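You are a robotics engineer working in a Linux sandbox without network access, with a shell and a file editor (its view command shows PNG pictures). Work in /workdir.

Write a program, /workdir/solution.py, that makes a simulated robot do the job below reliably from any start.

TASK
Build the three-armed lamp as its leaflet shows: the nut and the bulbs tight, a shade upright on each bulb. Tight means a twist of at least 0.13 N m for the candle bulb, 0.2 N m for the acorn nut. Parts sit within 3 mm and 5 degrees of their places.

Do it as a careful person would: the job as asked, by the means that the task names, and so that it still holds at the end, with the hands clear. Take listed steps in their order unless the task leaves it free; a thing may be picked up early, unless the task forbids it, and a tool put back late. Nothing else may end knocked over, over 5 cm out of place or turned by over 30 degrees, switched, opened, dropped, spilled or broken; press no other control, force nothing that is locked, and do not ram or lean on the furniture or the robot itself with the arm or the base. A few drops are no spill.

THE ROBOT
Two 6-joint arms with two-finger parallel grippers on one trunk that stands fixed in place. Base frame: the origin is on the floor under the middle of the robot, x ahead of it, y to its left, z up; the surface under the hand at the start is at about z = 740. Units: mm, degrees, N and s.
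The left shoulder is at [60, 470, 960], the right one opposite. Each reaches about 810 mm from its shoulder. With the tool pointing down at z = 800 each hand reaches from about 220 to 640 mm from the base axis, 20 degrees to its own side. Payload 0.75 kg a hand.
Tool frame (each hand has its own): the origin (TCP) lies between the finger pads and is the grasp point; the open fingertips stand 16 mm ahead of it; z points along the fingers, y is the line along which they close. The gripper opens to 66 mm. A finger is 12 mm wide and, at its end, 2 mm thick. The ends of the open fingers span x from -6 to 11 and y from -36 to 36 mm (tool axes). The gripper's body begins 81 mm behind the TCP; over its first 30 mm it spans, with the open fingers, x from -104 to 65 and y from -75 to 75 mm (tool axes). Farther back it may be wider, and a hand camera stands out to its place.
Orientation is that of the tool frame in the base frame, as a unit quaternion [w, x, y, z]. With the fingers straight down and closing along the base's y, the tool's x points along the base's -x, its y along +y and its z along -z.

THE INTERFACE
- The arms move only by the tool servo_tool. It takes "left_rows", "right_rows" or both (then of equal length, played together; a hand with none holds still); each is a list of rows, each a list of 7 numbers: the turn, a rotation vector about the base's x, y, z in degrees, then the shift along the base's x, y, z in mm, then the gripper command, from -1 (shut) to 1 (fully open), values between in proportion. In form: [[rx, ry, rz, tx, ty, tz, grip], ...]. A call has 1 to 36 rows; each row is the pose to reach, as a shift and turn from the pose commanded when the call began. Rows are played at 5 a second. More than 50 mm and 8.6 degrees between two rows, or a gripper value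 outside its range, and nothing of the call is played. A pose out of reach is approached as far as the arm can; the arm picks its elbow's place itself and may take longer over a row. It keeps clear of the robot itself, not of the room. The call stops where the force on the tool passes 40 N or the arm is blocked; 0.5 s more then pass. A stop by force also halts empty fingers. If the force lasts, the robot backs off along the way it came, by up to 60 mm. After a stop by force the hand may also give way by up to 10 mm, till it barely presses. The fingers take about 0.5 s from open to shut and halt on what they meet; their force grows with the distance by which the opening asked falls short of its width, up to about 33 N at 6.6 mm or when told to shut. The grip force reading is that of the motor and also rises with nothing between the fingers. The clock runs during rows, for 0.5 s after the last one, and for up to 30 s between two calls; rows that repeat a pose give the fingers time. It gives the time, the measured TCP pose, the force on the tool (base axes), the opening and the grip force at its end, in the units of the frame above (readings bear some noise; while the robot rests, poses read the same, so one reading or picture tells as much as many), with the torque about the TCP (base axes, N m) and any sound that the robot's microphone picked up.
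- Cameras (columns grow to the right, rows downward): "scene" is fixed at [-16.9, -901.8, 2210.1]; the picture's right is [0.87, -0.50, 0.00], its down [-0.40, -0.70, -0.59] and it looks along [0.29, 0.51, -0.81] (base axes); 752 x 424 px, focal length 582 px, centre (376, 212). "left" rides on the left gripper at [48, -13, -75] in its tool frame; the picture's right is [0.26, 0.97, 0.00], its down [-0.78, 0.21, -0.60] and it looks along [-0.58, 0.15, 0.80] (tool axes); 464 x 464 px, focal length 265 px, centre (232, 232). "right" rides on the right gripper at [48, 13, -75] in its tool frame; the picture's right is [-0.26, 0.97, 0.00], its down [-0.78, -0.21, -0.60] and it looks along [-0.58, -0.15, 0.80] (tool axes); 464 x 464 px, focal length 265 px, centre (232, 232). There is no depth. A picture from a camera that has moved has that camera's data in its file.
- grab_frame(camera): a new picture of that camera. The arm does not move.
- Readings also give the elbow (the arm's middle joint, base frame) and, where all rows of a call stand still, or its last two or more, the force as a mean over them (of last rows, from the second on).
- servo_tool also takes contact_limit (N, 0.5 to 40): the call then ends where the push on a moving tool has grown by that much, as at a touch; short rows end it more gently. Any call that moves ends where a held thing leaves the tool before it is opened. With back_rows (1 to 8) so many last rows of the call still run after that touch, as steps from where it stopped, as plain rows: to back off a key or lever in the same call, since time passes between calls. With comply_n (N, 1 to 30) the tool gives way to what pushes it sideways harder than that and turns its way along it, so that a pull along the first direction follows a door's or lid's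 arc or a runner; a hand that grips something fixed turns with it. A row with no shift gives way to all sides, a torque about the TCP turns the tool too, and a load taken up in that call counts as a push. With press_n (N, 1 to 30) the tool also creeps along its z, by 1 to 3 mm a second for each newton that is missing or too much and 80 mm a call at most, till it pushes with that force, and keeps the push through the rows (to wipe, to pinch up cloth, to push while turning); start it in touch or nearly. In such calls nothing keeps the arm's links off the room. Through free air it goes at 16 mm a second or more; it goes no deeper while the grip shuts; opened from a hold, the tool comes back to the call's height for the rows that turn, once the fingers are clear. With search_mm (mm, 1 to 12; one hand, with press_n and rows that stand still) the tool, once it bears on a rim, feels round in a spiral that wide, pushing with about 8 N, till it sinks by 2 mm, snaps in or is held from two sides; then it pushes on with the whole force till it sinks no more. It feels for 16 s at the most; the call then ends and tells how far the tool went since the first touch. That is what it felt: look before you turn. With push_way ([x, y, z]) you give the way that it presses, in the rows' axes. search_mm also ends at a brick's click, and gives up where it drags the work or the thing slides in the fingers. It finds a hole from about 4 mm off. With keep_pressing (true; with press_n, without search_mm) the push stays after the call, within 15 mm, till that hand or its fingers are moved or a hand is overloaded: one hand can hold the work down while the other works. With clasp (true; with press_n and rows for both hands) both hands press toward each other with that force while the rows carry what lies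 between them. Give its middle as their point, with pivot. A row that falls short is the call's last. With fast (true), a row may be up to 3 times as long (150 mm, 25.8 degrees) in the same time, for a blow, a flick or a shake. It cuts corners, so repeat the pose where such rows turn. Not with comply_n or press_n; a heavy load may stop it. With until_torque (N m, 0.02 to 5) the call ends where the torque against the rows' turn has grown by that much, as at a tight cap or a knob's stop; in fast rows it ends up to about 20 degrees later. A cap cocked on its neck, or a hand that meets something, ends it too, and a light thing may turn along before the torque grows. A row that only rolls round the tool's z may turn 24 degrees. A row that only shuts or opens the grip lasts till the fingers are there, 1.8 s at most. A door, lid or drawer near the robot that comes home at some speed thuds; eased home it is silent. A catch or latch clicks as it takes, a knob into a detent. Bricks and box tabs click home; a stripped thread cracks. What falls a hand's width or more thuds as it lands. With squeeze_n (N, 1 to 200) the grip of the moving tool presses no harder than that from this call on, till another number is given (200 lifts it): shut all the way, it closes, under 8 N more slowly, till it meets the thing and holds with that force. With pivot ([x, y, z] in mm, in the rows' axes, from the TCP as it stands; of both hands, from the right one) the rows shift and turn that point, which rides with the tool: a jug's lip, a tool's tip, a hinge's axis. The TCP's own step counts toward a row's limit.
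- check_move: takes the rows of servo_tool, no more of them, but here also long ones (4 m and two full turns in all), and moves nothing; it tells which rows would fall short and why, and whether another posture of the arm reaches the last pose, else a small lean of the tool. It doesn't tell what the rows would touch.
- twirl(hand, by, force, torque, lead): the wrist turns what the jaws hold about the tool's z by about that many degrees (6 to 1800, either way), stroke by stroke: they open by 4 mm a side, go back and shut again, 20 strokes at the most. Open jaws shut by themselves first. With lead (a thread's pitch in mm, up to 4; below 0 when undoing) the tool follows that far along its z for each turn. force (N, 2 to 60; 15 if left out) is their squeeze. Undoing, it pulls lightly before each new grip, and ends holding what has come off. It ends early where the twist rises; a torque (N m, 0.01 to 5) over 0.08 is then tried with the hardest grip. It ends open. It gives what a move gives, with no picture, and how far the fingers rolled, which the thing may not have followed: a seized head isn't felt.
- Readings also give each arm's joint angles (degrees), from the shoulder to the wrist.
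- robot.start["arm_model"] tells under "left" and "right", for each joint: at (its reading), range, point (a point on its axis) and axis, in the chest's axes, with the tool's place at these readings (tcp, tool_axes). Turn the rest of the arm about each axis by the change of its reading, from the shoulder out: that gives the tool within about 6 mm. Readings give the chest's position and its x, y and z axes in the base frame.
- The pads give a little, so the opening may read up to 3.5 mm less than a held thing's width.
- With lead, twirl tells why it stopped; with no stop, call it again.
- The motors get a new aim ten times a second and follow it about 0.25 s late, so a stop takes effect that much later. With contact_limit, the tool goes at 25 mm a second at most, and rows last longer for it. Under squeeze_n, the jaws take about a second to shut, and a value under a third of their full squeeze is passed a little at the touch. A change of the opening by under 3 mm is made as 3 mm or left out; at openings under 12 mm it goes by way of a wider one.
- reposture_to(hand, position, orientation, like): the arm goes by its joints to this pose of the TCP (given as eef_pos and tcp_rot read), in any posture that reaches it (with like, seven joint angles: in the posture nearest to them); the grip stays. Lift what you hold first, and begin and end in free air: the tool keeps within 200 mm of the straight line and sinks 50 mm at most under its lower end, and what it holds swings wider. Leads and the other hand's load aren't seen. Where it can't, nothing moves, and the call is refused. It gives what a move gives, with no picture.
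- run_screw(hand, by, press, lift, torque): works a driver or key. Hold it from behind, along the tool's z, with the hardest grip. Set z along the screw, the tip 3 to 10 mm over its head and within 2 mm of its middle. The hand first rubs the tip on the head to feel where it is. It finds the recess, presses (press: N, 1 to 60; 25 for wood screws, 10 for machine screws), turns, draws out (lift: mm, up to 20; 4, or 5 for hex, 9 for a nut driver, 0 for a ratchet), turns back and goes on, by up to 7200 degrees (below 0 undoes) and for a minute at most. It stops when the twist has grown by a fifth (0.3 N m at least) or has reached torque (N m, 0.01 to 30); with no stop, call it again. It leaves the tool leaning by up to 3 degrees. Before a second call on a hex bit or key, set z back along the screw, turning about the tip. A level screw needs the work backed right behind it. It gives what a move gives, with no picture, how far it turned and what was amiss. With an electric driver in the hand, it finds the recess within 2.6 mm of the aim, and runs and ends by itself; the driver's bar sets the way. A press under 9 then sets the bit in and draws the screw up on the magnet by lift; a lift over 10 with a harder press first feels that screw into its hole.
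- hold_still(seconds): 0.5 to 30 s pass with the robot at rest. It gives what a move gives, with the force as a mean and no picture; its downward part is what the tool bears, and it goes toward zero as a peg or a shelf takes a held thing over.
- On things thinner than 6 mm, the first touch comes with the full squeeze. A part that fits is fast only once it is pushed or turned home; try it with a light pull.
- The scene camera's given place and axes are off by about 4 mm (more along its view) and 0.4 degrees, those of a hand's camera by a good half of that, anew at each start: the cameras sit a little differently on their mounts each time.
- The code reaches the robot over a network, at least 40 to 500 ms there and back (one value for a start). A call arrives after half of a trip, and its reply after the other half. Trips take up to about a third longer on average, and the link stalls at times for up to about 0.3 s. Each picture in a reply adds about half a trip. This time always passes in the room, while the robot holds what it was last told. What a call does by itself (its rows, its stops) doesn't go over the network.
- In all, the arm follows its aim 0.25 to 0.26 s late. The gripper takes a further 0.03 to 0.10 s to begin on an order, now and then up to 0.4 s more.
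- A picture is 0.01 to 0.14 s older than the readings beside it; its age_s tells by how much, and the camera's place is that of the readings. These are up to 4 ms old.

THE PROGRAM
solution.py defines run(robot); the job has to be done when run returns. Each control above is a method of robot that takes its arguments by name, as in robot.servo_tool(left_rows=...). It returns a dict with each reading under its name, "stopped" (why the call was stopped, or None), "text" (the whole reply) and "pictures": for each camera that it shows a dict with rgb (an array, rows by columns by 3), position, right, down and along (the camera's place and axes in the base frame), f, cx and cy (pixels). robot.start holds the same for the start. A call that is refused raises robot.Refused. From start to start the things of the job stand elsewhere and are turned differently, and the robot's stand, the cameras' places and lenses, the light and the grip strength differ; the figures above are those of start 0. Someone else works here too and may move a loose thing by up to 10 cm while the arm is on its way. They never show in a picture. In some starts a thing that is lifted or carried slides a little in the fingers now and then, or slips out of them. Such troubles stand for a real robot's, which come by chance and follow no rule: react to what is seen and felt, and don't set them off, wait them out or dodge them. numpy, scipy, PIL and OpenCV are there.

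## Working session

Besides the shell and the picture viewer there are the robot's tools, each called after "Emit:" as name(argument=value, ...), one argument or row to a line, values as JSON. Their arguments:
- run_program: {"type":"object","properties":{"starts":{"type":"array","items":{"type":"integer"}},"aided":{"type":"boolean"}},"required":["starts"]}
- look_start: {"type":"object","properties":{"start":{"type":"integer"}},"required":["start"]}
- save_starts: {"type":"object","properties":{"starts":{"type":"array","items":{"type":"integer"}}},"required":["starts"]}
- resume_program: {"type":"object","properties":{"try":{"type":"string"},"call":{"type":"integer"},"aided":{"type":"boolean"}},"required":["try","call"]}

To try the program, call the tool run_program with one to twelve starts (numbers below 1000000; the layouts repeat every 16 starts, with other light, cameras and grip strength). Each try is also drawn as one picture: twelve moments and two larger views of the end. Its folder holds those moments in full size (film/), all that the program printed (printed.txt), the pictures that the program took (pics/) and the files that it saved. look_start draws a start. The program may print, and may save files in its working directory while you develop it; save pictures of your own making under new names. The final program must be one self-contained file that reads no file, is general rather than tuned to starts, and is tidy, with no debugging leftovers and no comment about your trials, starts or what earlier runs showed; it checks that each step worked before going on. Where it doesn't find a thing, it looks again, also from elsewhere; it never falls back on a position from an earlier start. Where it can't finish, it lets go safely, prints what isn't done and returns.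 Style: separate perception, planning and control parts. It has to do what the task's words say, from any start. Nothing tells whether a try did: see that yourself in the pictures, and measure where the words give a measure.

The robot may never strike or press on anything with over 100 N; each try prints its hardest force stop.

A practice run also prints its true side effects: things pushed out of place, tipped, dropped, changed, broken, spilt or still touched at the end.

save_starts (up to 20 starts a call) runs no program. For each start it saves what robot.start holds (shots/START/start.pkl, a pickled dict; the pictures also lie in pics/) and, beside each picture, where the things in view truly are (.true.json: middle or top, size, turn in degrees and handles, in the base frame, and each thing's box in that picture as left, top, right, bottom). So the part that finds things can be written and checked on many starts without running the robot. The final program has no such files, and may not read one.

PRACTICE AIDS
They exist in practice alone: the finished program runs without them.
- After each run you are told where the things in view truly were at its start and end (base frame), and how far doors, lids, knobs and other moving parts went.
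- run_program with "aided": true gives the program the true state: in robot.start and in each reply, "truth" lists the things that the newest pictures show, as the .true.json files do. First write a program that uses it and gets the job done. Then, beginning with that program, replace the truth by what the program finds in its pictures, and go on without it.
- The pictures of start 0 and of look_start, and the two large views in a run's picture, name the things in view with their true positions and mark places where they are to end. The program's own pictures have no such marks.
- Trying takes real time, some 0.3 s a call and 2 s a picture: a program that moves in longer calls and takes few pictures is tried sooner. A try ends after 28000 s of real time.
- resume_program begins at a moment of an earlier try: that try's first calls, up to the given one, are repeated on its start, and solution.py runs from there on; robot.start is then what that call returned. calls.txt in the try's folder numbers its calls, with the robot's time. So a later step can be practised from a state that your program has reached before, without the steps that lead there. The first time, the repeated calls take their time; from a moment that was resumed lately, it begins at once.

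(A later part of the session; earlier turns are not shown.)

```bash
cd /workdir && cat src/i_grasps.py src/j_site.py
```

```text
# ======================================================================================
# Planning: grasps, hand-overs and viewpoints
# ======================================================================================

OPEN = 66.0
STAND_OFF = 55.0
LIFT = 45.0
FINGER_MIDDLE = 2.5
SPINS = pose(R=about(Z, np.arange(0, 360, 12)))


def pinches(place, tilts, depth):
    """Tool poses that close along a place's y, coming from its z side tilted towards its x side."""
    ways = -heading(0, 90 - np.asarray(tilts, float))
    turns = np.concatenate([frame(ways, Y), frame(ways, -Y)])
    return place @ pose(R=turns) @ pose([-FINGER_MIDDLE, 0, -depth])


class Grasps:
    """Tool poses in a part's frame, each with the width held, a merit, and whether it is fit for mounting.

    For a round part each pose stands for all its spins about the part's axis.
    """

    def __init__(self, shape, *families, spins=SPINS):
        self.spins = spins if shape.round else SPINS[:1]
        self.poses = np.concatenate([family[0].reshape(-1, 4, 4) for family in families])
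        counts = [family[0].size // 16 for family in families]
        self.widths, self.merits, self.mounts = (np.repeat([family[k] for family in families], counts) for k in (1, 2, 3))
        aloft = pose(Z * 2000)
        part = [Thing(shape, aloft)]
        fits = hand_clearance(aloft @ self.poses, self.widths + 3, part, 3) > 0
        for back in (0, 15, 30, 45):
            fits &= hand_clearance(aloft @ self.poses @ pose(-Z * back), opening_for(self.widths), part, 3) > 1.5
        self.poses, self.widths, self.merits, self.mounts = (a[fits] for a in (self.poses, self.widths, self.merits, self.mounts))


def opening_for(widths, play=16.0):
    return np.minimum(widths + play, OPEN)


@functools.cache
def grasps_of(shape):
    def round_(height, width, depths):
        return [(pinches(pose(Z * height), range(0, 181, 15), depth), width, (depths[0] - depth) / 4, True) for depth in depths]

    if shape is COLUMN:
        return Grasps(shape, (SOCKETS[:, None] @ pinches(pose([2, 0, -11]), range(-30, 76, 15), 8), 18.1, 0.0, False),
                      (SPINS[:, None] @ pinches(pose(Z * 108), range(0, 76, 15), 8), 7.8, -4.0, False))
    if shape is ARM:
        block_, bow = pose([4.5, 0, 7.5]), pose([66, 0, -26.6], about(Y, 90))
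        return Grasps(shape, (pinches(block_, range(-30, 31, 15), 10.5), 13.1, 2.0, True),
                      *((HOLDER @ SPINS[::2, None] @ pinches(pose(Z * 29), range(0, 136, 15), depth), 20.7, merit, False)
                        for depth, merit in ((5, 0.0), (9, -1.0))),
                      (bow @ SPINS[::2, None] @ pinches(pose(), range(60, 121, 15), 11), 8.5, -4.0, False))
    if shape is SHADE:
        walls = {tilt: pose([25.4 - abs(tilt) / 50, tilt / 9, 73.6], about(Y, abs(tilt) / 10 - 17.5) @ about(Z, -90))
                 for tilt in range(-45, 46, 15)}
        return Grasps(shape, *((pinches(wall, [tilt], 4 + abs(tilt) / 11), 6.5, -(tilt / 30) ** 2, True) for tilt, wall in walls.items()),
                      spins=SPINS[[4, 5, 6, 14, 15, 16, 24, 25, 26]])
    return Grasps(shape, *{
        COVER: round_(5.5, 51.6, (12.5,)) + round_(7, 51.6, (12.5,)),
        NUT: round_(12, 24.5, (6, 9)),
        SLEEVE: round_(23.9, 28, (7, 10)),
        BULB: round_(43, 35.3, (2, 6))}[shape])


def comfort(kinematics, tools):
    """A score for tool poses: far from the joints' ends, and not leaning much."""
    lean = angle_between(axis_z(tools), -Z)
    return np.minimum(kinematics.room(kinematics.solve(tools)), 12) / 3 - (lean / 45) ** 2


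def stand_off(tools):
    """Where the hand waits before it goes in to these poses, and after it has let go."""
    return shifted(tools @ pose(-Z * STAND_OFF), Z * 15)


def reach_scores(space, tools, widths, rise):
    """Scores of tool poses that are entered or left with open fingers, and with shut ones from `rise` above."""
    flat, widths = tools.reshape(-1, 4, 4), np.broadcast_to(widths, tools.shape[:-2]).ravel()
    scores = np.full(len(flat), -np.inf)
    rows = np.nonzero((space.kinematics.room(space.kinematics.solve(flat)) > 1) & (axis_z(flat)[:, 2] < 0.3))[0]
    gaps = space.line_clearance(flat[rows], -axis_z(flat[rows]) * STAND_OFF, 4, opening=opening_for(widths[rows]))
    rows, gaps = rows[gaps > 0.5], gaps[gaps > 0.5]
    gaps = np.minimum(gaps, space.clearance(space.kinematics.solve(stand_off(flat[rows])), 14, OPEN) - 6)
    gaps = np.minimum(gaps, space.line_clearance(flat[rows], Z * rise, 3, opening=widths[rows]))
    scores[rows] = np.where(gaps > 0.5, 3 * np.log(np.maximum(gaps, 0.5) / 8) + comfort(space.kinematics, flat[rows]), -np.inf)
    return scores.reshape(tools.shape[:-2])


def placing_scores(kinematics, shape, goals, things, rise, mounting):
    """For each kind of grasp on a part, the score of the best way to put the part at one of the goals."""
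    grasps = grasps_of(shape)
    kinds = grasps.mounts | (not mounting)
    scores = np.full(len(kinds), -np.inf)
    tools = goals[:, None, None] @ grasps.spins[:, None] @ grasps.poses[kinds]
    scores[kinds] = reach_scores(Space(kinematics, things, OPEN), tools, grasps.widths[kinds], rise).max((0, 1))
    return scores


def picking_scores(kinematics, thing, things):
    """Scores for each spin and kind of grasp on a part where it lies."""
    grasps = grasps_of(thing.shape)
    tools = thing.T @ grasps.spins[:, None] @ grasps.poses
    return reach_scores(Space(kinematics, things, OPEN), tools, grasps.widths, LIFT) + grasps.merits


def plan_pick(arms, thing, things, placings):
    """Score, arm, grasp and width for picking a part up; best is a grasp that can also put it at its goal."""
    grasps, best = grasps_of(thing.shape), (-np.inf, None, None, None)
    for arm in arms:
        passing = max(scores.max() for scores in placings.values()) - (6 if any(
            np.isfinite(scores).any() for other, scores in placings.items() if other is not arm) else 10)
        scores = picking_scores(arm.kinematics, thing, things) + np.maximum(placings[arm], passing - 3 * grasps.mounts)
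        spin, kind = np.unravel_index(scores.argmax(), scores.shape)
        if scores[spin, kind] > best[0]:
            best = scores[spin, kind], arm, grasps.spins[spin] @ grasps.poses[kind], grasps.widths[kind]
    return best


def plan_place(arm, width, goals, things, rise):
    """The goal, spun as suits best, at which the arm can put its load the way it holds it; or None."""
    goals = (goals[:, None] @ (SPINS if arm.load.shape.round else SPINS[:1])).reshape(-1, 4, 4)
    tools = goals @ inverse(arm.load.T)
    scores = reach_scores(Space(arm.kinematics, things, OPEN), tools, width, rise)
    scores -= np.nan_to_num(travel(arm.kinematics.solve(tools), arm.joints)) / 600
    return goals[scores.argmax()] if np.isfinite(scores.max()) else None


WOUND_BACK = -160.0


def plan_thread_grip(arms, point, things):
    """The arm that can best turn something about the plumb line through a point: with its tool pose and stand-off."""
    best = -np.inf, None
    for arm in arms:
        kinematics = arm.kinematics
        tool = pose(point, frame(-Z, Y))
        tool = tool @ pose(R=about(Z, WOUND_BACK - np.nan_to_num(kinematics.solve(tool)[5]) * kinematics.signs[5]))
        leans = np.array([0, 10, 20, 30])
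        waits = pose(point, about(unit(np.cross(point - kinematics.shoulder, Z)), leans) @ rot(tool)) @ pose(-Z * (STAND_OFF + 10))
        joints = kinematics.solve(waits)
        room = kinematics.room(kinematics.solve(tool))
        scores = min(room, 20) + np.minimum(kinematics.room(joints), 8) - leans / 8
        scores[(Space(kinematics, things, OPEN).clearance(joints) < 6) | (kinematics.room(joints) < 1) | (room < 0)] = -np.inf
        if scores.max() > best[0]:
            best = scores.max(), (arm, tool, joints[scores.argmax()])
    return best[1]


def viewpoints(camera, space, target, start, others=(), distance=170.0, lowest=12.0, points=None):
    """Joint angles from which the camera sees the target point well, best first.

    `others` are places that it has been seen from; a view from another side is worth more.
    """
    random = np.random.default_rng(2)
    sights = -heading(random.uniform(0, 360, 1500), random.uniform(lowest, 75, 1500))
    eyes = target - sights * distance * random.uniform(0.9, 1.3, (1500, 1))
    aims = frame(sights, random.normal(size=(1500, 3)) * 0.7 - Z) @ turn([-10, 0, 0])
    joints = camera.kinematics.solve(pose(eyes, aims) @ inverse(camera.mount))
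    costs = travel(joints, start) / 400 + 2 * norm(eyes - target) / distance + ramp(camera.kinematics.room(joints), 10, 3)
    for other in others:
        costs += 4 * np.abs(dot(sights, unit(target - other))) ** 3
    rows = np.nonzero(camera.kinematics.room(joints) > 3)[0]
    rows = rows[np.argsort(costs[rows])[:300]]
    rows = rows[space.clearance(joints[rows], 30) > 26][:60]
    points = target[None] if points is None else points
    costs = costs[rows] + [6 * hidden(points, eye, space.things).mean() for eye in eyes[rows]]
    return joints[rows[np.argsort(costs)]]


def hand_overs(giver, taker, things, table, wanted):
    """Ways to pass the giver's load on, best first: the giver's joints, a grasp on the load and its width.

    `wanted` scores the load's grasps for the taker.
    """
    load, grasps = giver.load, grasps_of(giver.load.shape)
    aloft = pose(Z * 2000)
    kinds = np.tile(np.nonzero(np.isfinite(wanted))[0], len(grasps.spins))
    options = np.repeat(grasps.spins, len(kinds) // len(grasps.spins), 0) @ grasps.poses[kinds]
    hand, openings = [*fingers(aloft, giver.opening), Thing(PALM, aloft)], opening_for(grasps.widths[kinds])
    gaps = np.minimum.reduce([hand_clearance(aloft @ load.T @ options @ pose(-Z * back), openings, hand, 25) for back in (0, 25, 55)])
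    merits = np.where(gaps > 2, wanted[kinds] + 2 * np.log(np.maximum(gaps, 2)), -np.inf)
    rows = [row for row in np.argsort(-merits)[:24] if np.isfinite(merits[row])]

    random = np.random.default_rng(3)
    middles = random.uniform([280, -130, 850], [520, 130, 1080], (6000, 3))
    poses = pose(middles, Rotation.random(len(middles), random_state=random).as_matrix()) @ pose(-load.shape.middle)
    joints = giver.kinematics.solve(poses @ inverse(load.T))
    scores = np.minimum(giver.kinematics.room(joints), 20) / 5 - middles[:, 2] / 80 - travel(joints, giver.joints) / 500
    scores -= 3 * ramp(table.distance(middles), -70, 0) + 2 * ramp(np.abs(joints[:, 3]), 80, 160)
    usable = (giver.kinematics.room(joints) > 6) & (angle_between(axis_z(poses), Z) < MOST_LEAN.get(load.shape, 181))
    usable[usable] = Space(giver.kinematics, things, giver.opening, load).clearance(joints[usable], 30) > 28
    poses, joints, scores = poses[usable], joints[usable], scores[usable]

    tools = poses[:, None] @ options[rows]
    near, far = (taker.kinematics.solve(tools @ pose(-Z * back)) for back in (0, STAND_OFF))
    room = np.minimum(taker.kinematics.room(near), taker.kinematics.room(far))
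    totals = scores[:, None] + merits[rows] + np.minimum(room, 20) / 5 - 2 * ramp(np.abs(near[..., 3]), 80, 160)
    totals[~((room > 6) & (np.abs(near - far).max(-1) < 40))] = -np.inf
    for i, j in zip(*np.unravel_index(np.argsort(-totals, axis=None)[:150], totals.shape)):
        if np.isinf(totals[i, j]):
            return
        ends, width = np.array([near[i, j], far[i, j]]), grasps.widths[kinds[rows[j]]]
        retreat = giver.kinematics.solve(giver.kinematics.tool(joints[i]) @ pose(-Z * STAND_OFF))
        body = arm_body(giver.kinematics, joints[i], giver.opening)
        if (Space(taker.kinematics, things, OPEN).clearance(ends).min() > 20
                and Space(taker.kinematics, body, opening_for(width)).clearance(ends).min() > 2
                and Space(giver.kinematics, things, OPEN).clearance(retreat[None])[0] > 15
                and np.abs(retreat - joints[i]).max() < 40):
            yield joints[i], options[rows[j]], width, grasps.mounts[kinds[rows[j]]]


# ======================================================================================
# Planning: where the lamp is built, and how the heavy column slides there
# ======================================================================================

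HOLDERS = SOCKETS @ HOLDER
SHOULDERS = np.array([Kinematics(hand).shoulder[:2] for hand in HANDS])
BASE_RADIUS = 69.5
FARTHEST_THREAD = 578.0


def thread_reach(sites):
    """How far the farthest thread lies from its nearer shoulder: threads are turned from straight above."""
    threads = apply(sites, np.vstack([pos(HOLDERS), Z]))[..., None, :2]
    return norm(threads - SHOULDERS).min(-1).max(-1)


def segment_distance(points, a, b):
    """For each segment on the table's plane, its distance from the nearest of the points."""
    points, a, b = points[:, :2], a[..., None, :2], b[..., None, :2]
    along = np.clip(dot(points - a, b - a) / np.maximum(dot(b - a, b - a), 1e-9), 0, 1)
    return norm(points - a - along[..., None] * (b - a)).min(-1)


def way_gap(thing, start, sites):
    """The gap between a thing and the column's base as that slides from the start to each site."""
    return segment_distance(apply(thing.T, thing.shape.points[:80]), pos(start), pos(sites)) - BASE_RADIUS


def arms_gap(thing, sites):
    """The gap, seen from above, between a thing and the lamp's arms at each site."""
    holders = apply(sites, pos(HOLDERS))
    return segment_distance(apply(thing.T, thing.shape.points[:40]), pos(sites)[..., None, :], holders).min(-1) - 23


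def choose_site(column, fixed, loose, table):
    """The column's best pose to build on: in reach of both hands, with few parts in the way."""
    spots = np.stack(np.meshgrid(np.arange(290, 470, 10), np.arange(-200, 201, 10), column.T[2, 3]), -1).reshape(-1, 3)
    turns = np.arange(-48, 49, 8)
    sites = pose(spots[:, None], about(Z, turns) @ rot(column.T)).reshape(-1, 4, 4)
    turned, ways = np.abs(np.tile(turns, len(spots))), norm(pos(sites) - pos(column.T))
    sites, turned, ways = np.concatenate([sites, column.T[None]]), np.append(turned, 0), np.append(ways, 0)
    moves = ways > 0
    reach, edge = thread_reach(sites) + 6 * moves, -table.distance(pos(sites)) - BASE_RADIUS
    usable = (reach < FARTHEST_THREAD) & (turned <= 0.3 * ways) & (edge > -12 + 12 * moves) & (sites[:, 0, 3] > 310)
    sites, turned, ways, moves, reach, edge = (a[usable] for a in (sites, turned, ways, moves, reach, edge))
    costs = 3.0 * moves + ways / 150 + turned / 40 + (np.maximum(reach - 530, 0) / 28) ** 2 + ramp(edge, 20, 0)
    costs += 2.5 * ramp(norm(pos(sites)[:, None, :2] - SHOULDERS).max(1), 575, 630)
    costs += 0.6 * ramp(table.distance(apply(sites, pos(HOLDERS))).max(1), -40, 20)
    for thing in fixed:
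        needed = np.minimum(12, way_gap(thing, column.T, column.T) - 1)
        gaps = way_gap(thing, column.T, sites)
        costs += np.where(gaps < needed, np.inf, 1.5 * ramp(gaps, 30, 12) * moves)
        costs += 6 * ramp(arms_gap(thing, sites), 40, 0) * (thing.shape not in STANDING)
    for thing in loose:
        blocks = np.maximum(ramp(way_gap(thing, column.T, sites), 24, 18) * moves, ramp(arms_gap(thing, sites), 40, 5))
        costs += blocks * (2.0 if thing.shape in (ARM, SHADE) else 1.3)
    return sites[costs.argmin()] if np.isfinite(costs).any() else None


def plan_haul(arms, column, things, site):
    """The arm, grasp and width with which the column gets farthest towards the site, and its poses on the way."""
    step = difference(site, column.T)
    poses = nudged(column.T, np.linspace(0, 1, int(norm(step[3:]) / 6) + 3)[:, None] * step)
    grasps, best = grasps_of(COLUMN), (-np.inf, None)
    for arm in arms:
        space = Space(arm.kinematics, things, OPEN)
        scores = reach_scores(space, column.T @ grasps.poses, grasps.widths, 0) + grasps.merits
        outward = unit(pos(column.T)[:2] - arm.kinematics.shoulder[:2])
        scores += 5 * abs(dot(outward, unit(step[3:5])))
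        for k in np.nonzero(np.isfinite(scores))[0]:
            tools = poses @ grasps.poses[k]
            joints, retreats = (arm.kinematics.solve(tools @ pose(-Z * back)) for back in (0, STAND_OFF))
            fine = (np.minimum(arm.kinematics.room(joints), arm.kinematics.room(retreats)) > 2) & (np.abs(joints - retreats).max(1) < 40)
            fine[1:] &= np.abs(np.diff(joints, axis=0)).max(1) < 8
            fine &= space.clearance(joints, 14, grasps.widths[k] + 16) > 10
            count = int(np.cumprod(fine).sum())
            score = scores[k] + 14 * count / len(poses)
            if count >= min(len(poses), 6) and score > best[0]:
                best = score, (arm, grasps.poses[k], grasps.widths[k], poses[:count])
    return best[1]


def spare_places(thing, things, table, start, site):
    """Poses on free parts of the table for a part that is in the way."""
    spots = np.stack(np.meshgrid(np.arange(260, 660, 20), np.arange(-640, 641, 20), TABLE_Z + 12), -1).reshape(-1, 3)
    size = norm(apply(thing.T, thing.shape.points)[:, :2] - thing.middle[:2]).max()
    way = spread(pos(start), pos(site), 10)
    gaps = [-table.distance(spots) - 25, segment_distance(way, spots, spots) - BASE_RADIUS, norm((spots - pos(site))[:, :2]) - 160]
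    gaps += [segment_distance(apply(other.T, other.shape.points), spots, spots) for other in things]
    gaps = np.minimum.reduce(gaps) - size
    reach = norm(spots[:, None, :2] - SHOULDERS).min(1)
    costs = norm(spots - thing.middle) / 250 - np.minimum(gaps, 55) / 10 + 3 * ramp(reach, 500, 620) + 3 * ramp(reach, 330, 240)
    spots = spots[[k for k in np.argsort(costs)[:14] if gaps[k] > 15]]
    lowest = apply(thing.T, thing.shape.points)[:, 2].min()
    height = thing.middle[2] - (lowest - TABLE_Z) * (lowest > TABLE_Z + 4)
    turns = about(Z, np.array([0] if angle_between(axis_z(thing.T), Z) < 10 and thing.shape.round else [0, -45, 45, -90, 90]))
    middles = pose(spots[:, None] * [1, 1, 0] + Z * height, turns @ rot(thing.T))
    return (middles @ pose(-thing.shape.middle)).reshape(-1, 4, 4)
```

```bash
cd /workdir && cat src/m_control.py src/p_cell.py
```

```text
# ======================================================================================
# Control: one arm
# ======================================================================================

class Mishap(Exception):
    """A step did not go as planned; the job looks again and retries."""


class Arm:
    """Moves one arm. A joint follows its command only once its friction is taken up; `slack` tracks that."""

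    FRICTION = np.array([0.28, 0.58, 0.42, 0.12, 0.08, 0.2])
    STIFFNESS = np.array([1.2, 4.6, 3.9, 1.05, 2.0, 0.5])  # N m per degree

    def __init__(self, robot, hand):
        self.robot, self.hand = robot, hand
        self.kinematics = Kinematics(hand)
        self.camera = Camera(hand, self.kinematics)
        self.joints = self.opening = self.reply = self.load = None
        self.grip, self.slack = 1.0, np.zeros(6)
        self.read(robot.start)
        self.aim, self.pinned = self.joints, False

    def read(self, reply):
        w, x, y, z = reply[self.hand + "_tcp_rot"]
        told = pose(reply[self.hand + "_eef_pos"], Rotation.from_quat([x, y, z, w]).as_matrix())
        coarse = np.delete(reply[self.hand + "_joint angles"], 2)
        J = self.kinematics.jacobian(coarse, true=False)
        self.joints = coarse + np.linalg.solve(J.T @ J + np.eye(6), J.T @ difference(told, self.kinematics.tool(coarse, False)))
        self.opening, self.reply = reply[self.hand + "_grip_width"], reply

    @property
    def tool(self):
        return self.kinematics.tool(self.joints)

    @property
    def carried(self):
        return Thing(self.load.shape, self.tool @ self.load.T)

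    @property
    def command(self):
        return self.joints + self.slack

    @property
    def body(self):
        return arm_body(self.kinematics, self.joints, self.opening) + ([self.carried] if self.load else [])

    def rows(self, commands, origin):
        """Rows that step the joints' aim as these commands step from the origin."""
        aims = self.aim + np.vstack([origin, commands]) - origin
        told, self.aim = self.kinematics.tool(aims, true=False), aims[-1]
        return [[*map(float, step), self.grip] for step in difference(told[1:], told[0])]

    def account(self, commands, reply):
        """Take in a reply: the new readings, and how much of the joints' friction is taken up."""
        before, self.slack = self.joints, np.zeros(6)
        self.read(reply)
        if reply["stopped"] or "out of reach" in reply["text"]:
            self.aim, self.pinned = self.joints, False
            return reply["stopped"] or "out of reach"
        if len(commands) > 3:
            for command in commands:
                before = np.clip(before, command - self.FRICTION, command + self.FRICTION)
            self.slack = commands[-1] - before
        else:
            moved, lag = self.joints - before, np.clip(commands[-1] - self.joints, -self.FRICTION, self.FRICTION)
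            self.slack = np.where(np.abs(moved) > 0.13, np.sign(moved) * self.FRICTION, lag)
        return None

    def play(self, commands, **options):
        """Send joint commands as rows; returns why the arm stopped early, if it did."""
        line = np.vstack([self.command, *commands])
        for k in range(0, len(commands), 36):
            piece = line[k + 1:k + 37]
            stopped = self.account(piece, self.robot.servo_tool(**{self.hand + "_rows": self.rows(piece, line[k])}, **options))
            if stopped:
                return stopped
        return None

    def paced(self, dense, pace):
        """Commands along a line of joint angles, one for each row: easing in and out, and leading by the friction."""
        told = self.kinematics.tool(dense, true=False)
        steps = difference(told[1:], told[:-1])
        cost = np.maximum.reduce([norm(steps[:, :3]) / 7.0, norm(steps[:, 3:]) / 36, np.abs(np.diff(dense, axis=0)).max(1) / 10])
        along = np.concatenate([[0], np.cumsum(cost / pace + 1e-9)])
        weights = np.concatenate([[0.5], np.ones(int(along[-1])), [0.6, 0.25]])
        marks = np.concatenate([[0], np.cumsum(weights)]) / weights.sum() * along[-1]
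        joints = np.stack([np.interp(marks, along, joint) for joint in dense.T], 1)
        lead, commands = self.slack, []
        for before, after in zip(joints, joints[1:]):
            lead = np.clip(lead + 7 * (after - before), -self.FRICTION, self.FRICTION)
            commands.append(after + lead)
        return commands

    def follow(self, waypoints, pace=1.0):
        """Go through free air along joint waypoints."""
        self.pin()
        commands = [command for a, b in zip([self.joints, *waypoints], waypoints)
                    for command in self.paced(np.linspace(a, b, 40), pace)]
        stopped = self.play(commands + commands[-1:])
        if stopped and (stopped != "out of reach" or travel(self.joints, waypoints[-1]) > 60):
            raise Mishap(f"the {self.hand} arm was stopped on its way: {stopped}")
        self.rest(waypoints[-1])

    def rest(self, goal):
        """Wait while the arm is still catching up with its goal."""
        for _ in range(4):
            before = self.joints
            if travel(before, goal) < 12:
                return
            self.play([self.command])
            if travel(before, self.joints) < 1.5:
                return

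    def slide(self, goal, pace=0.4, **options):
        """Take the tool straight to a pose; returns why it stopped early, if it did."""
        start = self.tool
        dense = self.kinematics.solve(nudged(start, np.linspace(0, 1, 20)[:, None] * difference(goal, start)))
        if not np.abs(np.diff(dense, axis=0)).max() < 20:
            raise Mishap(f"the {self.hand} arm cannot go straight there")
        commands = self.paced(dense, pace)
        return self.play(commands + commands[-1:], **options)

    def glide(self, goal, pace=0.4):
        """Slide where nothing should be in the way."""
        stopped = self.slide(goal, pace)
        if stopped and stopped != "out of reach":
            raise Mishap(f"the {self.hand} arm was stopped: {stopped}")

    def settle(self, goal, point=np.zeros(3), tolerance=(1.0, 1.0, 1.0), tries=7):
        """Creep up to a pose until a point of the tool is within tolerance: in turn, sideways and in height."""
        target, centre = self.kinematics.solve(goal), pose(point)
        if np.isnan(target).any():
            raise Mishap(f"the {self.hand} arm cannot reach that far")
        for k in range(tries + 1):
            error = difference(goal @ centre, self.tool @ centre)
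            miss = np.max(np.array([norm(error[:3]), norm(error[3:5]), abs(error[5])]) / tolerance)
            if miss < 1 + 0.08 * k or k == tries:
                return miss
            step = target - self.joints
            lead = np.where(np.abs(step) < 0.08, self.slack, np.sign(step) * self.FRICTION)
            self.play([self.joints + 0.9 * step + self.slack + 0.8 * (lead - self.slack)])

    def haul(self, tools, force):
        """Pull what the fingers hold along tool poses, leading the soft joints by what that force bends them."""
        path = self.kinematics.solve(tools)
        leads = [np.degrees(self.kinematics.jacobian(joints)[3:].T @ force) / 1000 / self.STIFFNESS for joints in path]
        commands = [*np.linspace(self.command, path[0] + leads[0], 6)[1:], *(path + leads), *[path[-1] + leads[-1]] * 3]
        if self.play(commands):
            return
        self.slack = commands[-1] - self.joints
        self.play(np.linspace(self.command, self.joints, 5)[1:])

    def open_to(self, opening):
        self.grip = float(np.clip(opening / 33 - 1, -1, 1))
        if abs(opening - self.opening) > 2:
            self.play([self.command] * 2)

    def shut(self, force):
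        self.grip = -1.0
        self.play([self.command] * 6, squeeze_n=force)

    def press(self, force, rows=5, **options):
        """Creep down until the tool pushes with that force."""
        self.play([self.command] * rows, press_n=force, push_way=[0, 0, -1], **options)
        self.aim, self.pinned, self.slack = self.joints, False, np.zeros(6)

    def pin(self):
        """In free air, tell the robot its aim outright after a stop or a press has changed it."""
        if self.pinned:
            return
        told = self.kinematics.tool(self.command, true=False)
        x, y, z, w = Rotation.from_matrix(rot(told)).as_quat().tolist()
        self.read(self.robot.reposture_to(hand=self.hand, position=pos(told).tolist(), orientation=[w, x, y, z],
                                          like=np.insert(self.joints, 2, 0).tolist()))
        self.aim, self.pinned = self.command, True

    @property
    def rolled(self):
        """The wrist's roll, counted the way that threads tighten."""
        return self.joints[5] * self.kinematics.signs[5]

    @property
    def twist(self):
        """The torque that resists a tightening roll, with the wrist's friction in it."""
        return -dot(np.array(self.reply[self.hand + "_torque"]), axis_z(self.tool))

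    def roll(self, by, step=22.0, **options):
        """Turn the wrist's last joint alone; returns why it stopped early, if it did."""
        slack, end = self.slack, self.command + np.eye(6)[5] * by * self.kinematics.signs[5]
        stopped = self.play([*np.linspace(self.command, end, int(np.ceil(abs(by) / step)) + 1)[1:], end], **options)
        if not stopped:
            self.slack = np.append(slack[:5], self.slack[5])
        return stopped

    def picture(self):
        data = self.robot.grab_frame(camera=self.hand)["pictures"][self.hand]
        return Picture(self.camera, data, self.joints, self.opening)


def move_together(arms, goals):
    """Both arms go straight to their joint goals at the same time."""
    plans = [np.array(arm.paced(np.linspace(arm.joints, goal, 40), 1.0)) for arm, goal in zip(arms, goals)]
    count = max(map(len, plans)) + 1
    plans = [np.vstack([arm.command, plan[np.minimum(np.arange(count), len(plan) - 1)]]) for arm, plan in zip(arms, plans)]
    for k in range(0, count, 36):
        rows = {arm.hand + "_rows": arm.rows(plan[k + 1:k + 37], plan[k]) for arm, plan in zip(arms, plans)}
        reply = arms[0].robot.servo_tool(**rows)
        if any([arm.account(plan[k + 1:k + 37], reply) for arm, plan in zip(arms, plans)]):
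            break
    for arm, goal in zip(arms, goals):
        arm.rest(goal)


# ======================================================================================
# Skills: moving, looking, taking and letting go
# ======================================================================================

PARKED = np.array([20, -25, 125, 0, 70, 0.0])
SQUEEZE = {COLUMN: 200, ARM: 200, COVER: 25, NUT: 25, SLEEVE: 14, BULB: 14, SHADE: 10}


class Cell:
    """The two arms, and what is known of the things on the table."""

    def __init__(self, robot):
        self.arms = [Arm(robot, hand) for hand in HANDS]
        self.calibration = Calibration({arm.hand: arm.camera for arm in self.arms})
        self.table, self.things = None, []

    def other(self, arm):
        return self.arms[arm is self.arms[0]]

    def besides(self, *things):
        return [thing for thing in self.things if thing not in things]

    def space(self, arm):
        return Space(arm.kinematics, self.things + self.other(arm).body, arm.opening, arm.load, self.table)

    def go(self, arm, goal):
        """Move an arm to joint angles round everything, the other arm giving way if it has to."""
        other = self.other(arm)
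        against = Space(arm.kinematics, other.body, arm.opening, arm.load)
        alone = Space(arm.kinematics, [], arm.opening, arm.load)
        if against.clearance(goal[None])[0] < alone.clearance(goal[None])[0] and not other.load:
            self.park(other)
        path = self.space(arm).path(arm.joints, goal)
        if path is None and not other.load:
            self.park(other)
            path = self.space(arm).path(arm.joints, goal)
        if path is None:
            raise Mishap(f"no way was found for the {arm.hand} arm")
        arm.follow(path, 0.6 if arm.load else 1.0)

    def park(self, arm):
        goal = np.append(PARKED[:5], np.clip(arm.joints[5], -90, 90))
        path = self.space(arm).path(arm.joints, goal) if travel(arm.joints, goal) > 40 else None
        if path:
            arm.follow(path)

    def snap(self, arm):
        picture = arm.picture()
        self.calibration.register(picture)
        return picture

    def view(self, arm, target, others=(), without=(), **options):
        """Take an arm to where its camera has a good view of a point; returns whether there is such a place."""
        space = self.space(arm)
        for goal in viewpoints(arm.camera, space, target, arm.joints, others, **options)[:3]:
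            path = space.path(arm.joints, goal)
            if path:
                arm.follow(path)
                return True
        return False

    def confirm(self, thing, picture):
        """Refine a thing on the table from a close picture; returns whether it is still there."""
        others = self.besides(thing) + self.other(self.arm_of(picture)).body
        fit = fit_pose(thing, [picture], others, (2, 2, 3, 2, 2, 0.7), (6, 4, 2, 2))
        match = colour_match(Thing(thing.shape, fit.T), [picture], others)
        note("confirm", thing.shape.name, difference(fit.T, thing.T), fit.share, match, difference(picture.tool, self.arm_of(picture).tool), pictures=[picture], things=[Thing(thing.shape, fit.T)])
        if fit.share * np.sqrt(match) < 0.25:
            return False
        thing.T = fit.T
        return True

    def arm_of(self, picture):
        return self.arms[HANDS.index(picture.camera.hand)]

    def shut_on(self, arm, tool, width, force):
        """From the stand-off, bring the fingers round something that wide and shut them."""
        arm.open_to(opening_for(width))
        entry = tool @ pose(-Z * 24)
        arm.glide(entry)
        arm.settle(entry, tolerance=(2.0, 2.0, 3.0), tries=3)
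        arm.glide(tool @ pose(-Z * 2), 0.25)
        miss = arm.settle(tool, tolerance=(1.5, 1.4, 1.2))
        arm.shut(force)
        note("shut", miss, difference(arm.tool, tool), "width", width, arm.opening)
        if not -5 < arm.opening - width < 3.5:
            self.withdraw(arm, opening_for(max(width, arm.opening)))
            raise Mishap(f"the {arm.hand} hand did not get its grip")

    def withdraw(self, arm, opening):
        arm.open_to(opening)
        arm.load = None
        arm.glide(arm.tool @ pose(-Z * STAND_OFF))

    def grip(self, arm, thing, grasp, width):
        """Take hold of a thing where it stands."""
        arm.open_to(OPEN)
        self.go(arm, arm.kinematics.solve(stand_off(thing.T @ grasp)))
        picture = self.snap(arm)
        if not self.confirm(thing, picture):
            raise Mishap(f"the {thing.shape.name} is no longer where it was")
        drift = arm.tool @ inverse(picture.tool)
        self.shut_on(arm, drift @ thing.T @ grasp, width, SQUEEZE[thing.shape])
        in_hand = inverse(arm.tool) @ drift @ thing.T
        arm.load = Thing(thing.shape, shifted(in_hand, Y * (in_hand @ grasp)[1, 3] * -1))
        self.things.remove(thing)

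    def pick(self, arm, thing, grasp, width):
        self.grip(arm, thing, grasp, width)
        arm.glide(shifted(arm.tool, Z * LIFT))

    def let_go(self, arm):
        """Open the hand and draw it back; returns what it held, now among the things."""
        thing = arm.carried
        self.things.append(thing)
        self.withdraw(arm, opening_for(arm.opening))
        return thing

    def measure_load(self, arm, viewer, sightings):
        """Add a picture from each hand to the sightings of an arm's load, and fit its pose in the hand."""
        pictures = [self.snap(arm), self.snap(viewer)]
        sightings += [(picture, pictures[0].tool) for picture in pictures]
        views, carriers = zip(*sightings)
        others = self.things + arm_body(arm.kinematics, arm.joints, arm.opening)[:2]
        fit = fit_pose(arm.load, views, others, (6, 4), (10, 6, 3.5, 2, 2), carriers)
        note("load", arm.load.shape.name, difference(fit.T, arm.load.T), fit.shares, fit.counts, "reg", [difference(p.T, p.camera.place(p.joints)) for p in pictures])
        arm.load.T = fit.T
        note(pictures=pictures, things=[Thing(arm.load.shape, pictures[0].tool @ fit.T)])
        return pictures

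    def hand_over(self, giver, wanted):
        """Pass the giver's load to the other hand, in one of the wanted grasps; returns whether that is fit for mounting."""
        taker = self.other(giver)
        for joints, grasp, width, mounts in itertools.islice(hand_overs(giver, taker, self.things, self.table, wanted), 1):
            break
        else:
            raise Mishap(f"no way was found to pass the {giver.load.shape.name} to the {taker.hand} hand")
        self.go(giver, joints)
        taker.open_to(OPEN)
        sightings = []
        self.view(taker, apply(giver.carried.T, pos(grasp)[None])[0], [pos(giver.camera.place(giver.joints))], lowest=-30)
        self.measure_load(giver, taker, sightings)
        self.go(taker, taker.kinematics.solve(giver.carried.T @ grasp @ pose(-Z * STAND_OFF)))
        own, seen = self.measure_load(giver, taker, sightings)
        held = taker.tool @ inverse(seen.tool) @ own.tool @ giver.load.T
        self.shut_on(taker, held @ grasp, width, SQUEEZE[giver.load.shape])
        in_hand = inverse(taker.tool) @ held
        taker.load = Thing(giver.load.shape, shifted(in_hand, Y * (in_hand @ grasp)[1, 3] * -1))
        self.withdraw(giver, opening_for(giver.opening, 24))
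        self.park(giver)
        return mounts

    def fetch(self, thing, goals, rise, mounting):
        """Pick a part up so that an arm can put it at one of the goals; returns that arm and goal."""
        others, grasps = self.besides(thing), grasps_of(thing.shape)
        placings = {arm: placing_scores(arm.kinematics, thing.shape, goals, others, rise, mounting) for arm in self.arms}
        score, arm, grasp, width = plan_pick(self.arms, thing, others, placings)
        if arm is None:
            raise Mishap(f"no grasp was found for the {thing.shape.name}")
        note("fetch", thing.shape.name, thing.middle, arm.hand, score, "width", width, "lean", angle_between(axis_z(thing.T @ grasp), -Z), "tilt", angle_between(axis_z(grasp), -Z), [p.max() for p in placings.values()])
        self.pick(arm, thing, grasp, width)
        suited = grasps.mounts[grasps.widths == width].any() or not mounting
        for _ in range(3):
            goal = plan_place(arm, width, goals, others, rise) if suited else None
            if goal is not None:
                return arm, goal
            wanted = placings[self.other(arm)]
            if np.isinf(wanted).all():
                wanted = np.where(grasps.mounts & ~grasps.mounts.all(), -np.inf, 0)
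            suited = self.hand_over(arm, wanted + grasps.merits) or not mounting
            arm = self.other(arm)
            width = arm.opening
        raise Mishap(f"no way was found to put the {thing.shape.name} in its place")

    def line_up(self, arm, anchor, seat, depth):
        """Hold the load just over its seat (posed in the anchor), judged from pictures of both."""
        viewer, sightings = self.other(arm), []
        self.go(arm, arm.kinematics.solve(shifted(anchor.T @ seat, Z * (depth + 22)) @ inverse(arm.load.T)))
        mouth = pos(anchor.T @ seat) + Z * depth
        viewer.open_to(OPEN)
        self.view(viewer, mouth + Z * 5, [pos(arm.camera.place(arm.joints))], distance=140, points=mouth + np.outer([1, 10, 22, 35], Z))
        for height in (16, 5):
            pictures = self.measure_load(arm, viewer, sightings)
            others = self.besides(anchor) + arm.body
            fit = fit_pose(anchor, pictures, others, (0.7, 0.7, 2, 2, 2, 1), (5, 3, 2, 2))
            note("anchor", difference(fit.T, anchor.T), fit.shares, fit.counts, pictures=pictures, things=[Thing(anchor.shape, fit.T)])
            anchor.T = fit.T
            drift = arm.tool @ inverse(pictures[0].tool)
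            goal = drift @ shifted(anchor.T @ seat, Z * (depth + 5)) @ inverse(arm.load.T)
            arm.glide(goal, 0.25)
            miss = arm.settle(goal, pos(arm.load.T), (1.0, 0.8, 2.0))
            note("lined", miss, difference(drift @ anchor.T @ seat, arm.carried.T))
        return drift @ anchor.T @ seat
```

```bash
cd /workdir && cat dev/h.py dev/tl.py dev/t1.py dev/t3.py dev/e4.py dev/ck.py dev/det.py par.sh
```

```text
# ---------------- dev harness
import pickle,time,os,sys
np.set_printoptions(precision=2,suppress=True,linewidth=170)
SH={s.name:s for s in (LEAFLET,COLUMN,SHADE,ARM_RACK,BULB_RACK,SLEEVE_BOARD,ARM,COVER,BULB,SLEEVE,NUT,HOLDER_ON_PAN)}
LOG=open('log.txt','w');CALLS=[]
def log(*a):print(*[round(float(x),2) if isinstance(x,(float,np.floating)) else x for x in a],file=LOG,flush=True)
class Spy:
    def __init__(s,r,n=0):s.r=r;s.n=n;s.start=r.start;s.Refused=r.Refused;s.last=r.start
    def __getattr__(s,k):
        f=getattr(s.r,k)
        def g(**kw):
            s.n+=1;o=f(**kw)
            if k!='grab_frame' and k!='check_move':s.last=o
            CALLS.append((s.n,k,kw,{a:b for a,b in o.items() if a not in('pictures',)}))
            opts={a:b for a,b in kw.items() if 'rows' not in a}
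            if k!='grab_frame' and (o.get('stopped') or 'out of reach' in o['text'] or k!='servo_tool' or 'press_n' in kw):
                log('   call',s.n,k,opts,'|',o.get('stopped'),'|',brief(o))
            return o
        return g
def brief(o):
    return ' / '.join(l for l in o['text'].split('\n') if not l.startswith(('left_','right_','chest','clock')))[:600]
import types
MOD=sys.modules['sol']=types.ModuleType('sol')
for _k,_v in list(globals().items()):
    if isinstance(_v,type) and _v.__module__==__name__:_v.__module__='sol';setattr(MOD,_k,_v)
class Pk(pickle.Pickler):
    def persistent_id(s,o):
        if isinstance(o,Shape) and o.name in SH:return o.name
        if isinstance(o,Spy):return 'robot'
def save(obj,spy,name):
    with open(f'{name}.ck','wb') as f:Pk(f).dump(obj)
    log('checkpoint',name,'call',spy.n,'clock',spy.last['clock'])
def restore(path,spy):
    class U(pickle.Unpickler):
        def persistent_load(s,k):return spy if k=='robot' else SH[k]
    return U(open(path,'rb')).load()
def from_survey(spy,n):
    r=f'/workdir/runs/006_start{n}';L=pickle.load(open(r+'/log.pkl','rb'));Ts,vals=pickle.load(open(r+'/cal.pkl','rb'))
    spy.start={**spy.start,**spy.r.hold_still(seconds=0.5)};spy.n+=1
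    c=Cell(spy);c.calibration.values=vals;c.calibration._adopt();cams=c.calibration.cameras
    P=[Picture(cams[l['hand']],l['pic'],l['q'],66) for l in L]
    for p,T in zip(P,Ts):p.T=T
    c.calibration.grain=Grain.merged([Grain.of(p,1.5) for p in P])
    c.table=Hull(CLOTH,pickle.load(open(r+'/table.pkl','rb')));c.things=[Thing(SH[k],T) for k,T in pickle.load(open(r+'/things.pkl','rb'))]
    return c
SHOTS=[]
def overlay(p,things,size=380,focus=None,radius=None,label=''):
    focus=things[0].middle if focus is None else focus;radius=radius or things[0].shape.radius
    c,d=p.project(np.array(focus));h=np.clip(radius/max(d,20)*p.focal*1.1,15,232);s=size/2/h
    M=np.array([[s,0,size/2-s*c[0]],[0,s,size/2-s*c[1]]]);im=cv2.warpAffine(p.rgb,M,(size,size),flags=cv2.INTER_CUBIC)
    for t in things:
        S=Sighting(t,p,[o for o in things if o is not t])
        if len(S.points)<2:continue
        S.search(t.T,2);r=S.residuals(t.T)[0];ok=(abs(r)<1)&(S.strength>0.4)
        for (u,v),k in zip(p.project(apply(t.T,S.points))[0]*s+M[:,2],ok):cv2.circle(im,(int(u*8),int(v*8)),7,(0,255,0) if k else (255,0,0),-1,cv2.LINE_AA,3)
    im=cv2.rotate(im,cv2.ROTATE_180) if rot(p.T)[2,1]>0 else im
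    cv2.putText(im,label,(2,12),0,0.45,(255,255,0));SHOTS.append(im)
def finish(cols=4):
    pickle.dump(CALLS,open('calls.pkl','wb'))
    for n in range(0,len(SHOTS),12):
        ims=SHOTS[n:n+12];h=ims[0].shape[0];W=np.zeros((((len(ims)+cols-1)//cols)*h,cols*h,3),np.uint8)
        for k,i in enumerate(ims):W[(k//cols)*h:(k//cols+1)*h,(k%cols)*h:(k%cols+1)*h]=i
        cv2.imwrite(f'sheet{n//12}.jpg',W[...,::-1])
def guarded(f):
    def run(robot):
        import traceback
        try:f(robot)
        except Exception:log(traceback.format_exc());print(traceback.format_exc()[-600:])
        finish()
    return run
def state(a,tag=''):
    r=a.reply;log(tag,a.hand,'t',r['clock'],'tcp',pos(a.tool),'F',np.array(r[a.hand+'_contact_force']),'M',np.array(r[a.hand+'_torque']),'w',a.opening)
def of(c,shape):return [t for t in c.things if t.shape is shape]

def note(*a,pictures=(),things=(),radius=None,focus=None):
    if a:log(*a)
    for p in pictures:overlay(p,things,label=f'{len(SHOTS)} {a[0] if a else "load"} {p.camera.hand}',radius=radius,focus=focus)
def insert(c,arm,anchor,seat_local,depth,force=8):
    seat=c.line_up(arm,anchor,seat_local,depth)
    arm.slide(shifted(seat,Z*max(depth-3,0))@inverse(arm.load.T),0.12);log('slid err',difference(arm.carried.T,seat))
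    arm.press(force,rows=int(depth/2.5)+5);state(arm,'pressed');log('seat err',difference(arm.carried.T,seat))
    return seat
def check(c,t,arm,T=None):
    ps=[c.snap(arm),c.snap(c.other(arm))];T=t.T if T is None else T
    f=fit_pose(Thing(t.shape,T),ps,c.besides(t),(3,3));note('seated',difference(f.T,T),pos(f.T),f.shares,pictures=ps,things=[Thing(t.shape,f.T)],radius=45);t.T=f.T
def top_grip(c,t,height,width,force,arms=None):
    best=(-np.inf,)
    for a in arms or c.arms:
        tools=pose(pos(t.T)+Z*height,about(Z,np.arange(0,360,15))@frame(-Z,Y));s=reach_scores(Space(a.kinematics,c.besides(t),OPEN),tools,width,0)-np.abs(np.nan_to_num(a.kinematics.solve(tools))[:,5])/60
        if s.max()>best[0]:best=s.max(),a,tools[s.argmax()]
    _,a,T=best;log('top',a.hand,best[0],a.kinematics.solve(T))
    a.open_to(OPEN);c.go(a,a.kinematics.solve(stand_off(T)));p=c.snap(a);c.confirm(t,p)
    T=a.tool@inverse(p.tool)@pose(pos(t.T)+Z*height,rot(T));c.shut_on(a,T,width,force);return a

def roll(a,by,step=20,**o):
    n=int(np.ceil(abs(by)/step));d=np.zeros(6);d[5]=by*a.kinematics.signs[5]
    cmds=list(np.linspace(a.command,a.command+d,n+1)[1:]);t0=a.reply['clock'];q=a.joints[5];sl=a.slack.copy()
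    st=a.play(cmds+cmds[-1:],**o)
    if not st:a.slack=np.append(sl[:5],0)
    r=a.reply;log('roll',by,'did',(a.joints[5]-q)*a.kinematics.signs[5],'dt',r['clock']-t0,'tcp',pos(a.tool),'F',np.array(r[a.hand+'_contact_force']),'M',np.array(r[a.hand+'_torque']),'w',a.opening,r.get('sound',''));return st
def height(c,t,a,base):
    p=c.snap(c.other(a));f=fit_pose(t,[p],c.besides(t)+a.body,(1,1,1,.3,.3,3));t.T=f.T;note('h',pos(f.T)-base,axis_z(f.T),f.shares,pictures=[p],things=[t],radius=t.shape.radius+10)
def pin(a):
    T=a.kinematics.tool(a.command,False);x,y,z,w=Rotation.from_matrix(rot(T)).as_quat();t0=a.reply['clock'];b=a.tool
    r=a.robot.reposture_to(hand=a.hand,position=[float(v) for v in pos(T)],orientation=[float(v) for v in (w,x,y,z)],like=[float(v) for v in np.insert(a.joints,2,0)])
    a.read(r);a.aim=rot(T);a.slack=np.zeros(6);log('pin',r['clock']-t0,difference(a.tool,b))
def truth(a,*names,full=False):
    r=a.robot.grab_frame(camera='left' if a.hand=='right' else 'right')
    log('    truth',*[(t if full else (np.array(t['centre']),t.get('turn',t.get('yaw',t.get('turned'))))) for t in r['truth'] if any(n in t['name'] for n in names)])
@guarded
def run(robot):
    spy=Spy(robot,37);c=from_survey(spy,5);c.things.remove(of(c,NUT)[0]);c.things.append(Thing(NUT,pose([445,-70,752],about(Z,-37)@about(Y,90))@pose(-NUT.middle)))
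    col=of(c,COLUMN)[0];fixed=[t for t in c.things if t.shape in STANDING and t is not col];loose=[t for t in c.things if t.shape not in STANDING]
    site=choose_site(col,fixed,loose,c.table);log(pos(site),difference(site,col.T))
    a,G,w,poses=plan_haul(c.arms,col,c.besides(col),site);log(a.hand,w,angle_between(axis_z(G),-Z),len(poses))
    c.grip(a,col,G,w);save(c,spy,'a')
    d=unit(pos(poses[-1])-pos(poses[0]));a.haul(poses@inverse(poses[0])@a.tool,d*11+Z*6);state(a,'hauled');log('vs site',difference(a.carried.T,site))
    col=c.let_go(a);b=c.other(a);ps=[c.snap(a)];c.view(b,col.middle+Z*30,[pos(ps[0].T)],distance=170);ps.append(c.snap(b))
    f=fit_pose(col,ps,[],(0.3,0.3,10,8,8,1),(14,9,6,3,2));col.T=f.T;f=fit_sockets(col,ps,[]);col.T=f.T;note('placed',difference(f.T,site),f.shares,pictures=ps,things=[col])
    save(c,spy,'b')
    for k in range(3):
        parts=[t for t in of(c,ARM) if t.middle[1]>200];part=min(parts,key=lambda t:-t.middle[2]+t.middle[0]/50)
        arm,goal=c.fetch(part,(col.T@SOCKETS[k])[None],43,True);seat=c.line_up(arm,col,SOCKETS[k],20.4);save(c,spy,f'c{k}')
        arm.press(10,search_mm=3);state(arm,'pressed');log('seat err',difference(arm.carried.T,seat))
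        t=c.let_go(arm);ps=[c.snap(arm),c.snap(c.other(arm))];t.T=col.T@SOCKETS[k];f=fit_pose(t,ps,c.besides(t),(3,3));note('seated',difference(f.T,t.T),f.shares,pictures=ps,things=[Thing(ARM,f.T)]);t.T=f.T
    save(c,spy,'d')
def step(a,by,st,**o):
    stop=a.roll(by,st,**o);r=a.reply
    T=a.robot.grab_frame(camera='right' if a.hand=='left' else 'left')['truth'];n=max([t for t in T if 'bulb' in t['name']],key=lambda t:t['centre'][2])
    log(by,'q6',a.joints[5],'tcp',pos(a.tool),'F',np.array(r[a.hand+'_contact_force']),'tw',a.twist,'w',a.opening,'bulb',n['yaw'],n['centre'],n['tilt'],'sum',wrap(n['yaw']+a.rolled),stop or '',[v for k,v in r.items() if 'sound' in k]);return stop
@guarded
def run(robot):
    spy=Spy(robot,420);c=restore('/workdir/runs/018_start5/c.ck',spy);t=[b for b in of(c,BULB) if b.T[2,3]>800][0];a,b=c.arms
    for x in c.arms:x.aim,x.pinned=x.joints,False
    t.T=pose(pos(t.T));a,T,wait=plan_thread_grip(c.arms,pos(t.T)+Z*49,c.things);b=c.other(a);log(a.hand,a.kinematics.solve(T),wait)
    a.open_to(OPEN);c.go(a,wait);log(a.joints-wait,difference(a.tool,a.kinematics.tool(wait)));p=c.snap(a);c.view(b,t.middle,[pos(p.T)],distance=170);q=c.snap(b)
    f=fit_pose(t,[p,q],c.besides(t),(2,3));t.T=f.T;note('bulb',pos(t.T),axis_z(t.T),f.shares,pictures=[p,q],things=[t])
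    log([x for x in spy.grab_frame(camera='right')['truth'] if 'bulb' in x['name']][:3])
    T=a.tool@inverse(p.tool)@pose(pos(t.T)+Z*49,rot(T));c.shut_on(a,T,35.3,200);save(c,spy,'a')
    for k in range(6):
        for j in range(4):
            stop=step(a,80,8,until_torque=0.08)
            if stop:break
        if stop:break
        a.open_to(50);a.roll(-160-a.rolled);log('back',a.twist);T=shifted(T,-Z*2);a.settle(T,tolerance=(1.5,1.5,2),tries=3);a.shut(200);save(c,spy,f'b{k}')
    save(c,spy,'c')
    for k in range(22):step(a,2,1)

import pickle,time
np.set_printoptions(precision=2,suppress=True,linewidth=170)
SURVEY=np.array([[35, 15, 83, 35, 81, 14], [42, 5, 99, 14, 68, 74], [38, 33, 63, -23, 49, 156], [5, 42, 47, 31, 77, 157], [-19, 32, 58, 27, 81, 147], [-29, 32, 76, 67, 86, 45], [40, -18, 120, -19, 90, -47], [8, -26, 138, -21, 69, -84]],float)
def run(robot):
    t0=time.time();arms=[Arm(robot,h) for h in HANDS];log=[]
    for q in SURVEY:
        move_together(arms,[q,q]);print(arms[0].reply['clock'],arms[0].joints-q,arms[1].joints-q,[l for l in arms[0].reply['text'].split('\n') if 'reach' in l])
        for a in arms:
            o=robot.grab_frame(camera=a.hand);log.append(dict(hand=a.hand,pic=o['pictures'][a.hand],q=a.joints,truth=o.get('truth')))
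    o=robot.grab_frame(camera='scene')
    pickle.dump(log,open('log.pkl','wb'));pickle.dump(o,open('scene.pkl','wb'))
    probe(robot,arms[0]);print("time",time.time()-t0)
def probe(robot,a):
    if abs(robot.start['left_eef_pos'][0]-369.7)>1:return
    f=open('probe.txt','w');T0=a.kinematics.tool(a.command,False);DOWN=np.diag([-1.,1,-1])
    for y in(-60,0,120,250):
      for yaw in(0,90):
        for z in(765,850):
            R=about(Z,yaw-20)@DOWN;Ts=[pose([350,y,950],R)]+[pose([x,y,z],R) for x in range(350,60,-15)]
            o=robot.check_move(left_rows=[[*map(float,difference(T,T0)),1] for T in Ts]);print(y,yaw,z,o['text'][:700],file=f)
import os;os.chdir('/tmp')
exec(open('/workdir/lib.py').read()+open('/workdir/dev/h.py').read())
from dev.dv import *
NAMES={'column':'lamp column','arm':'lamp arm','cover':'column cover','nut':'acorn nut','sleeve':'candle sleeve','bulb':'candle bulb','shade':'small red shade'}
ORDER=[(LEAFLET,1),(COLUMN,1),(SHADE,3),(ARM_RACK,1),(BULB_RACK,1),(SLEEVE_BOARD,1),(ARM,3),(COVER,1),(BULB,3),(SLEEVE,3),(NUT,1)]
SH={s.name:s for s,_ in ORDER}
def things_of(r):return [Thing(SH[n],T) for n,T in pickle.load(open(f'/workdir/runs/{r}/things.pkl','rb'))]
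if __name__=='__main__':
  for r in sys.argv[1:]:
    L,P=load(r);t=time.time();BD=Backdrop(P);V=Votes(P,BD);t1=time.time()-t;known=[BD.leaflet];tr=truth_of(int(r.split('start')[1]));out=[];A=[];B=[]
    for sh,n in ORDER[1:]:
        f=find(sh,n,V,P,known);known+=f;s=sh.name[:3]+':'
        for th in f:
            c=[x['centre'] for x in tr if x['name']==NAMES.get(sh.name,sh.name)];d=min([norm(np.array(x)-th.middle) for x in c],default=-1)
            s+=f' {th.quality:.2f}'+(f'/{d:.0f}!' if d>12 else '')
            if 0<=d<12:A.append(th.middle);B.append(min(c,key=lambda x:norm(np.array(x)-th.middle)))
        out.append(s+(' MISSING' if len(f)<n else ''))
    E=np.array(A)-B
    print(r[9:],f'{t1:.0f}/{time.time()-t:.0f}s',pos(BD.leaflet.T).round(),' '.join(out),flush=True)
    pickle.dump([(k.shape.name,k.T) for k in known],open(f'runs/{r}/things.pkl','wb'))
#!/bin/bash
# par.sh module : run a dev module on the 12 survey runs in two processes
export OMP_NUM_THREADS=1 OPENBLAS_NUM_THREADS=1; python -m dev.$1 006_start{0,1,2,3,5,6} > /tmp/a 2>&1 & python -m dev.$1 006_start{7,8,9,10,11,12} >/tmp/b 2>&1; wait; cat /tmp/a /tmp/b
```

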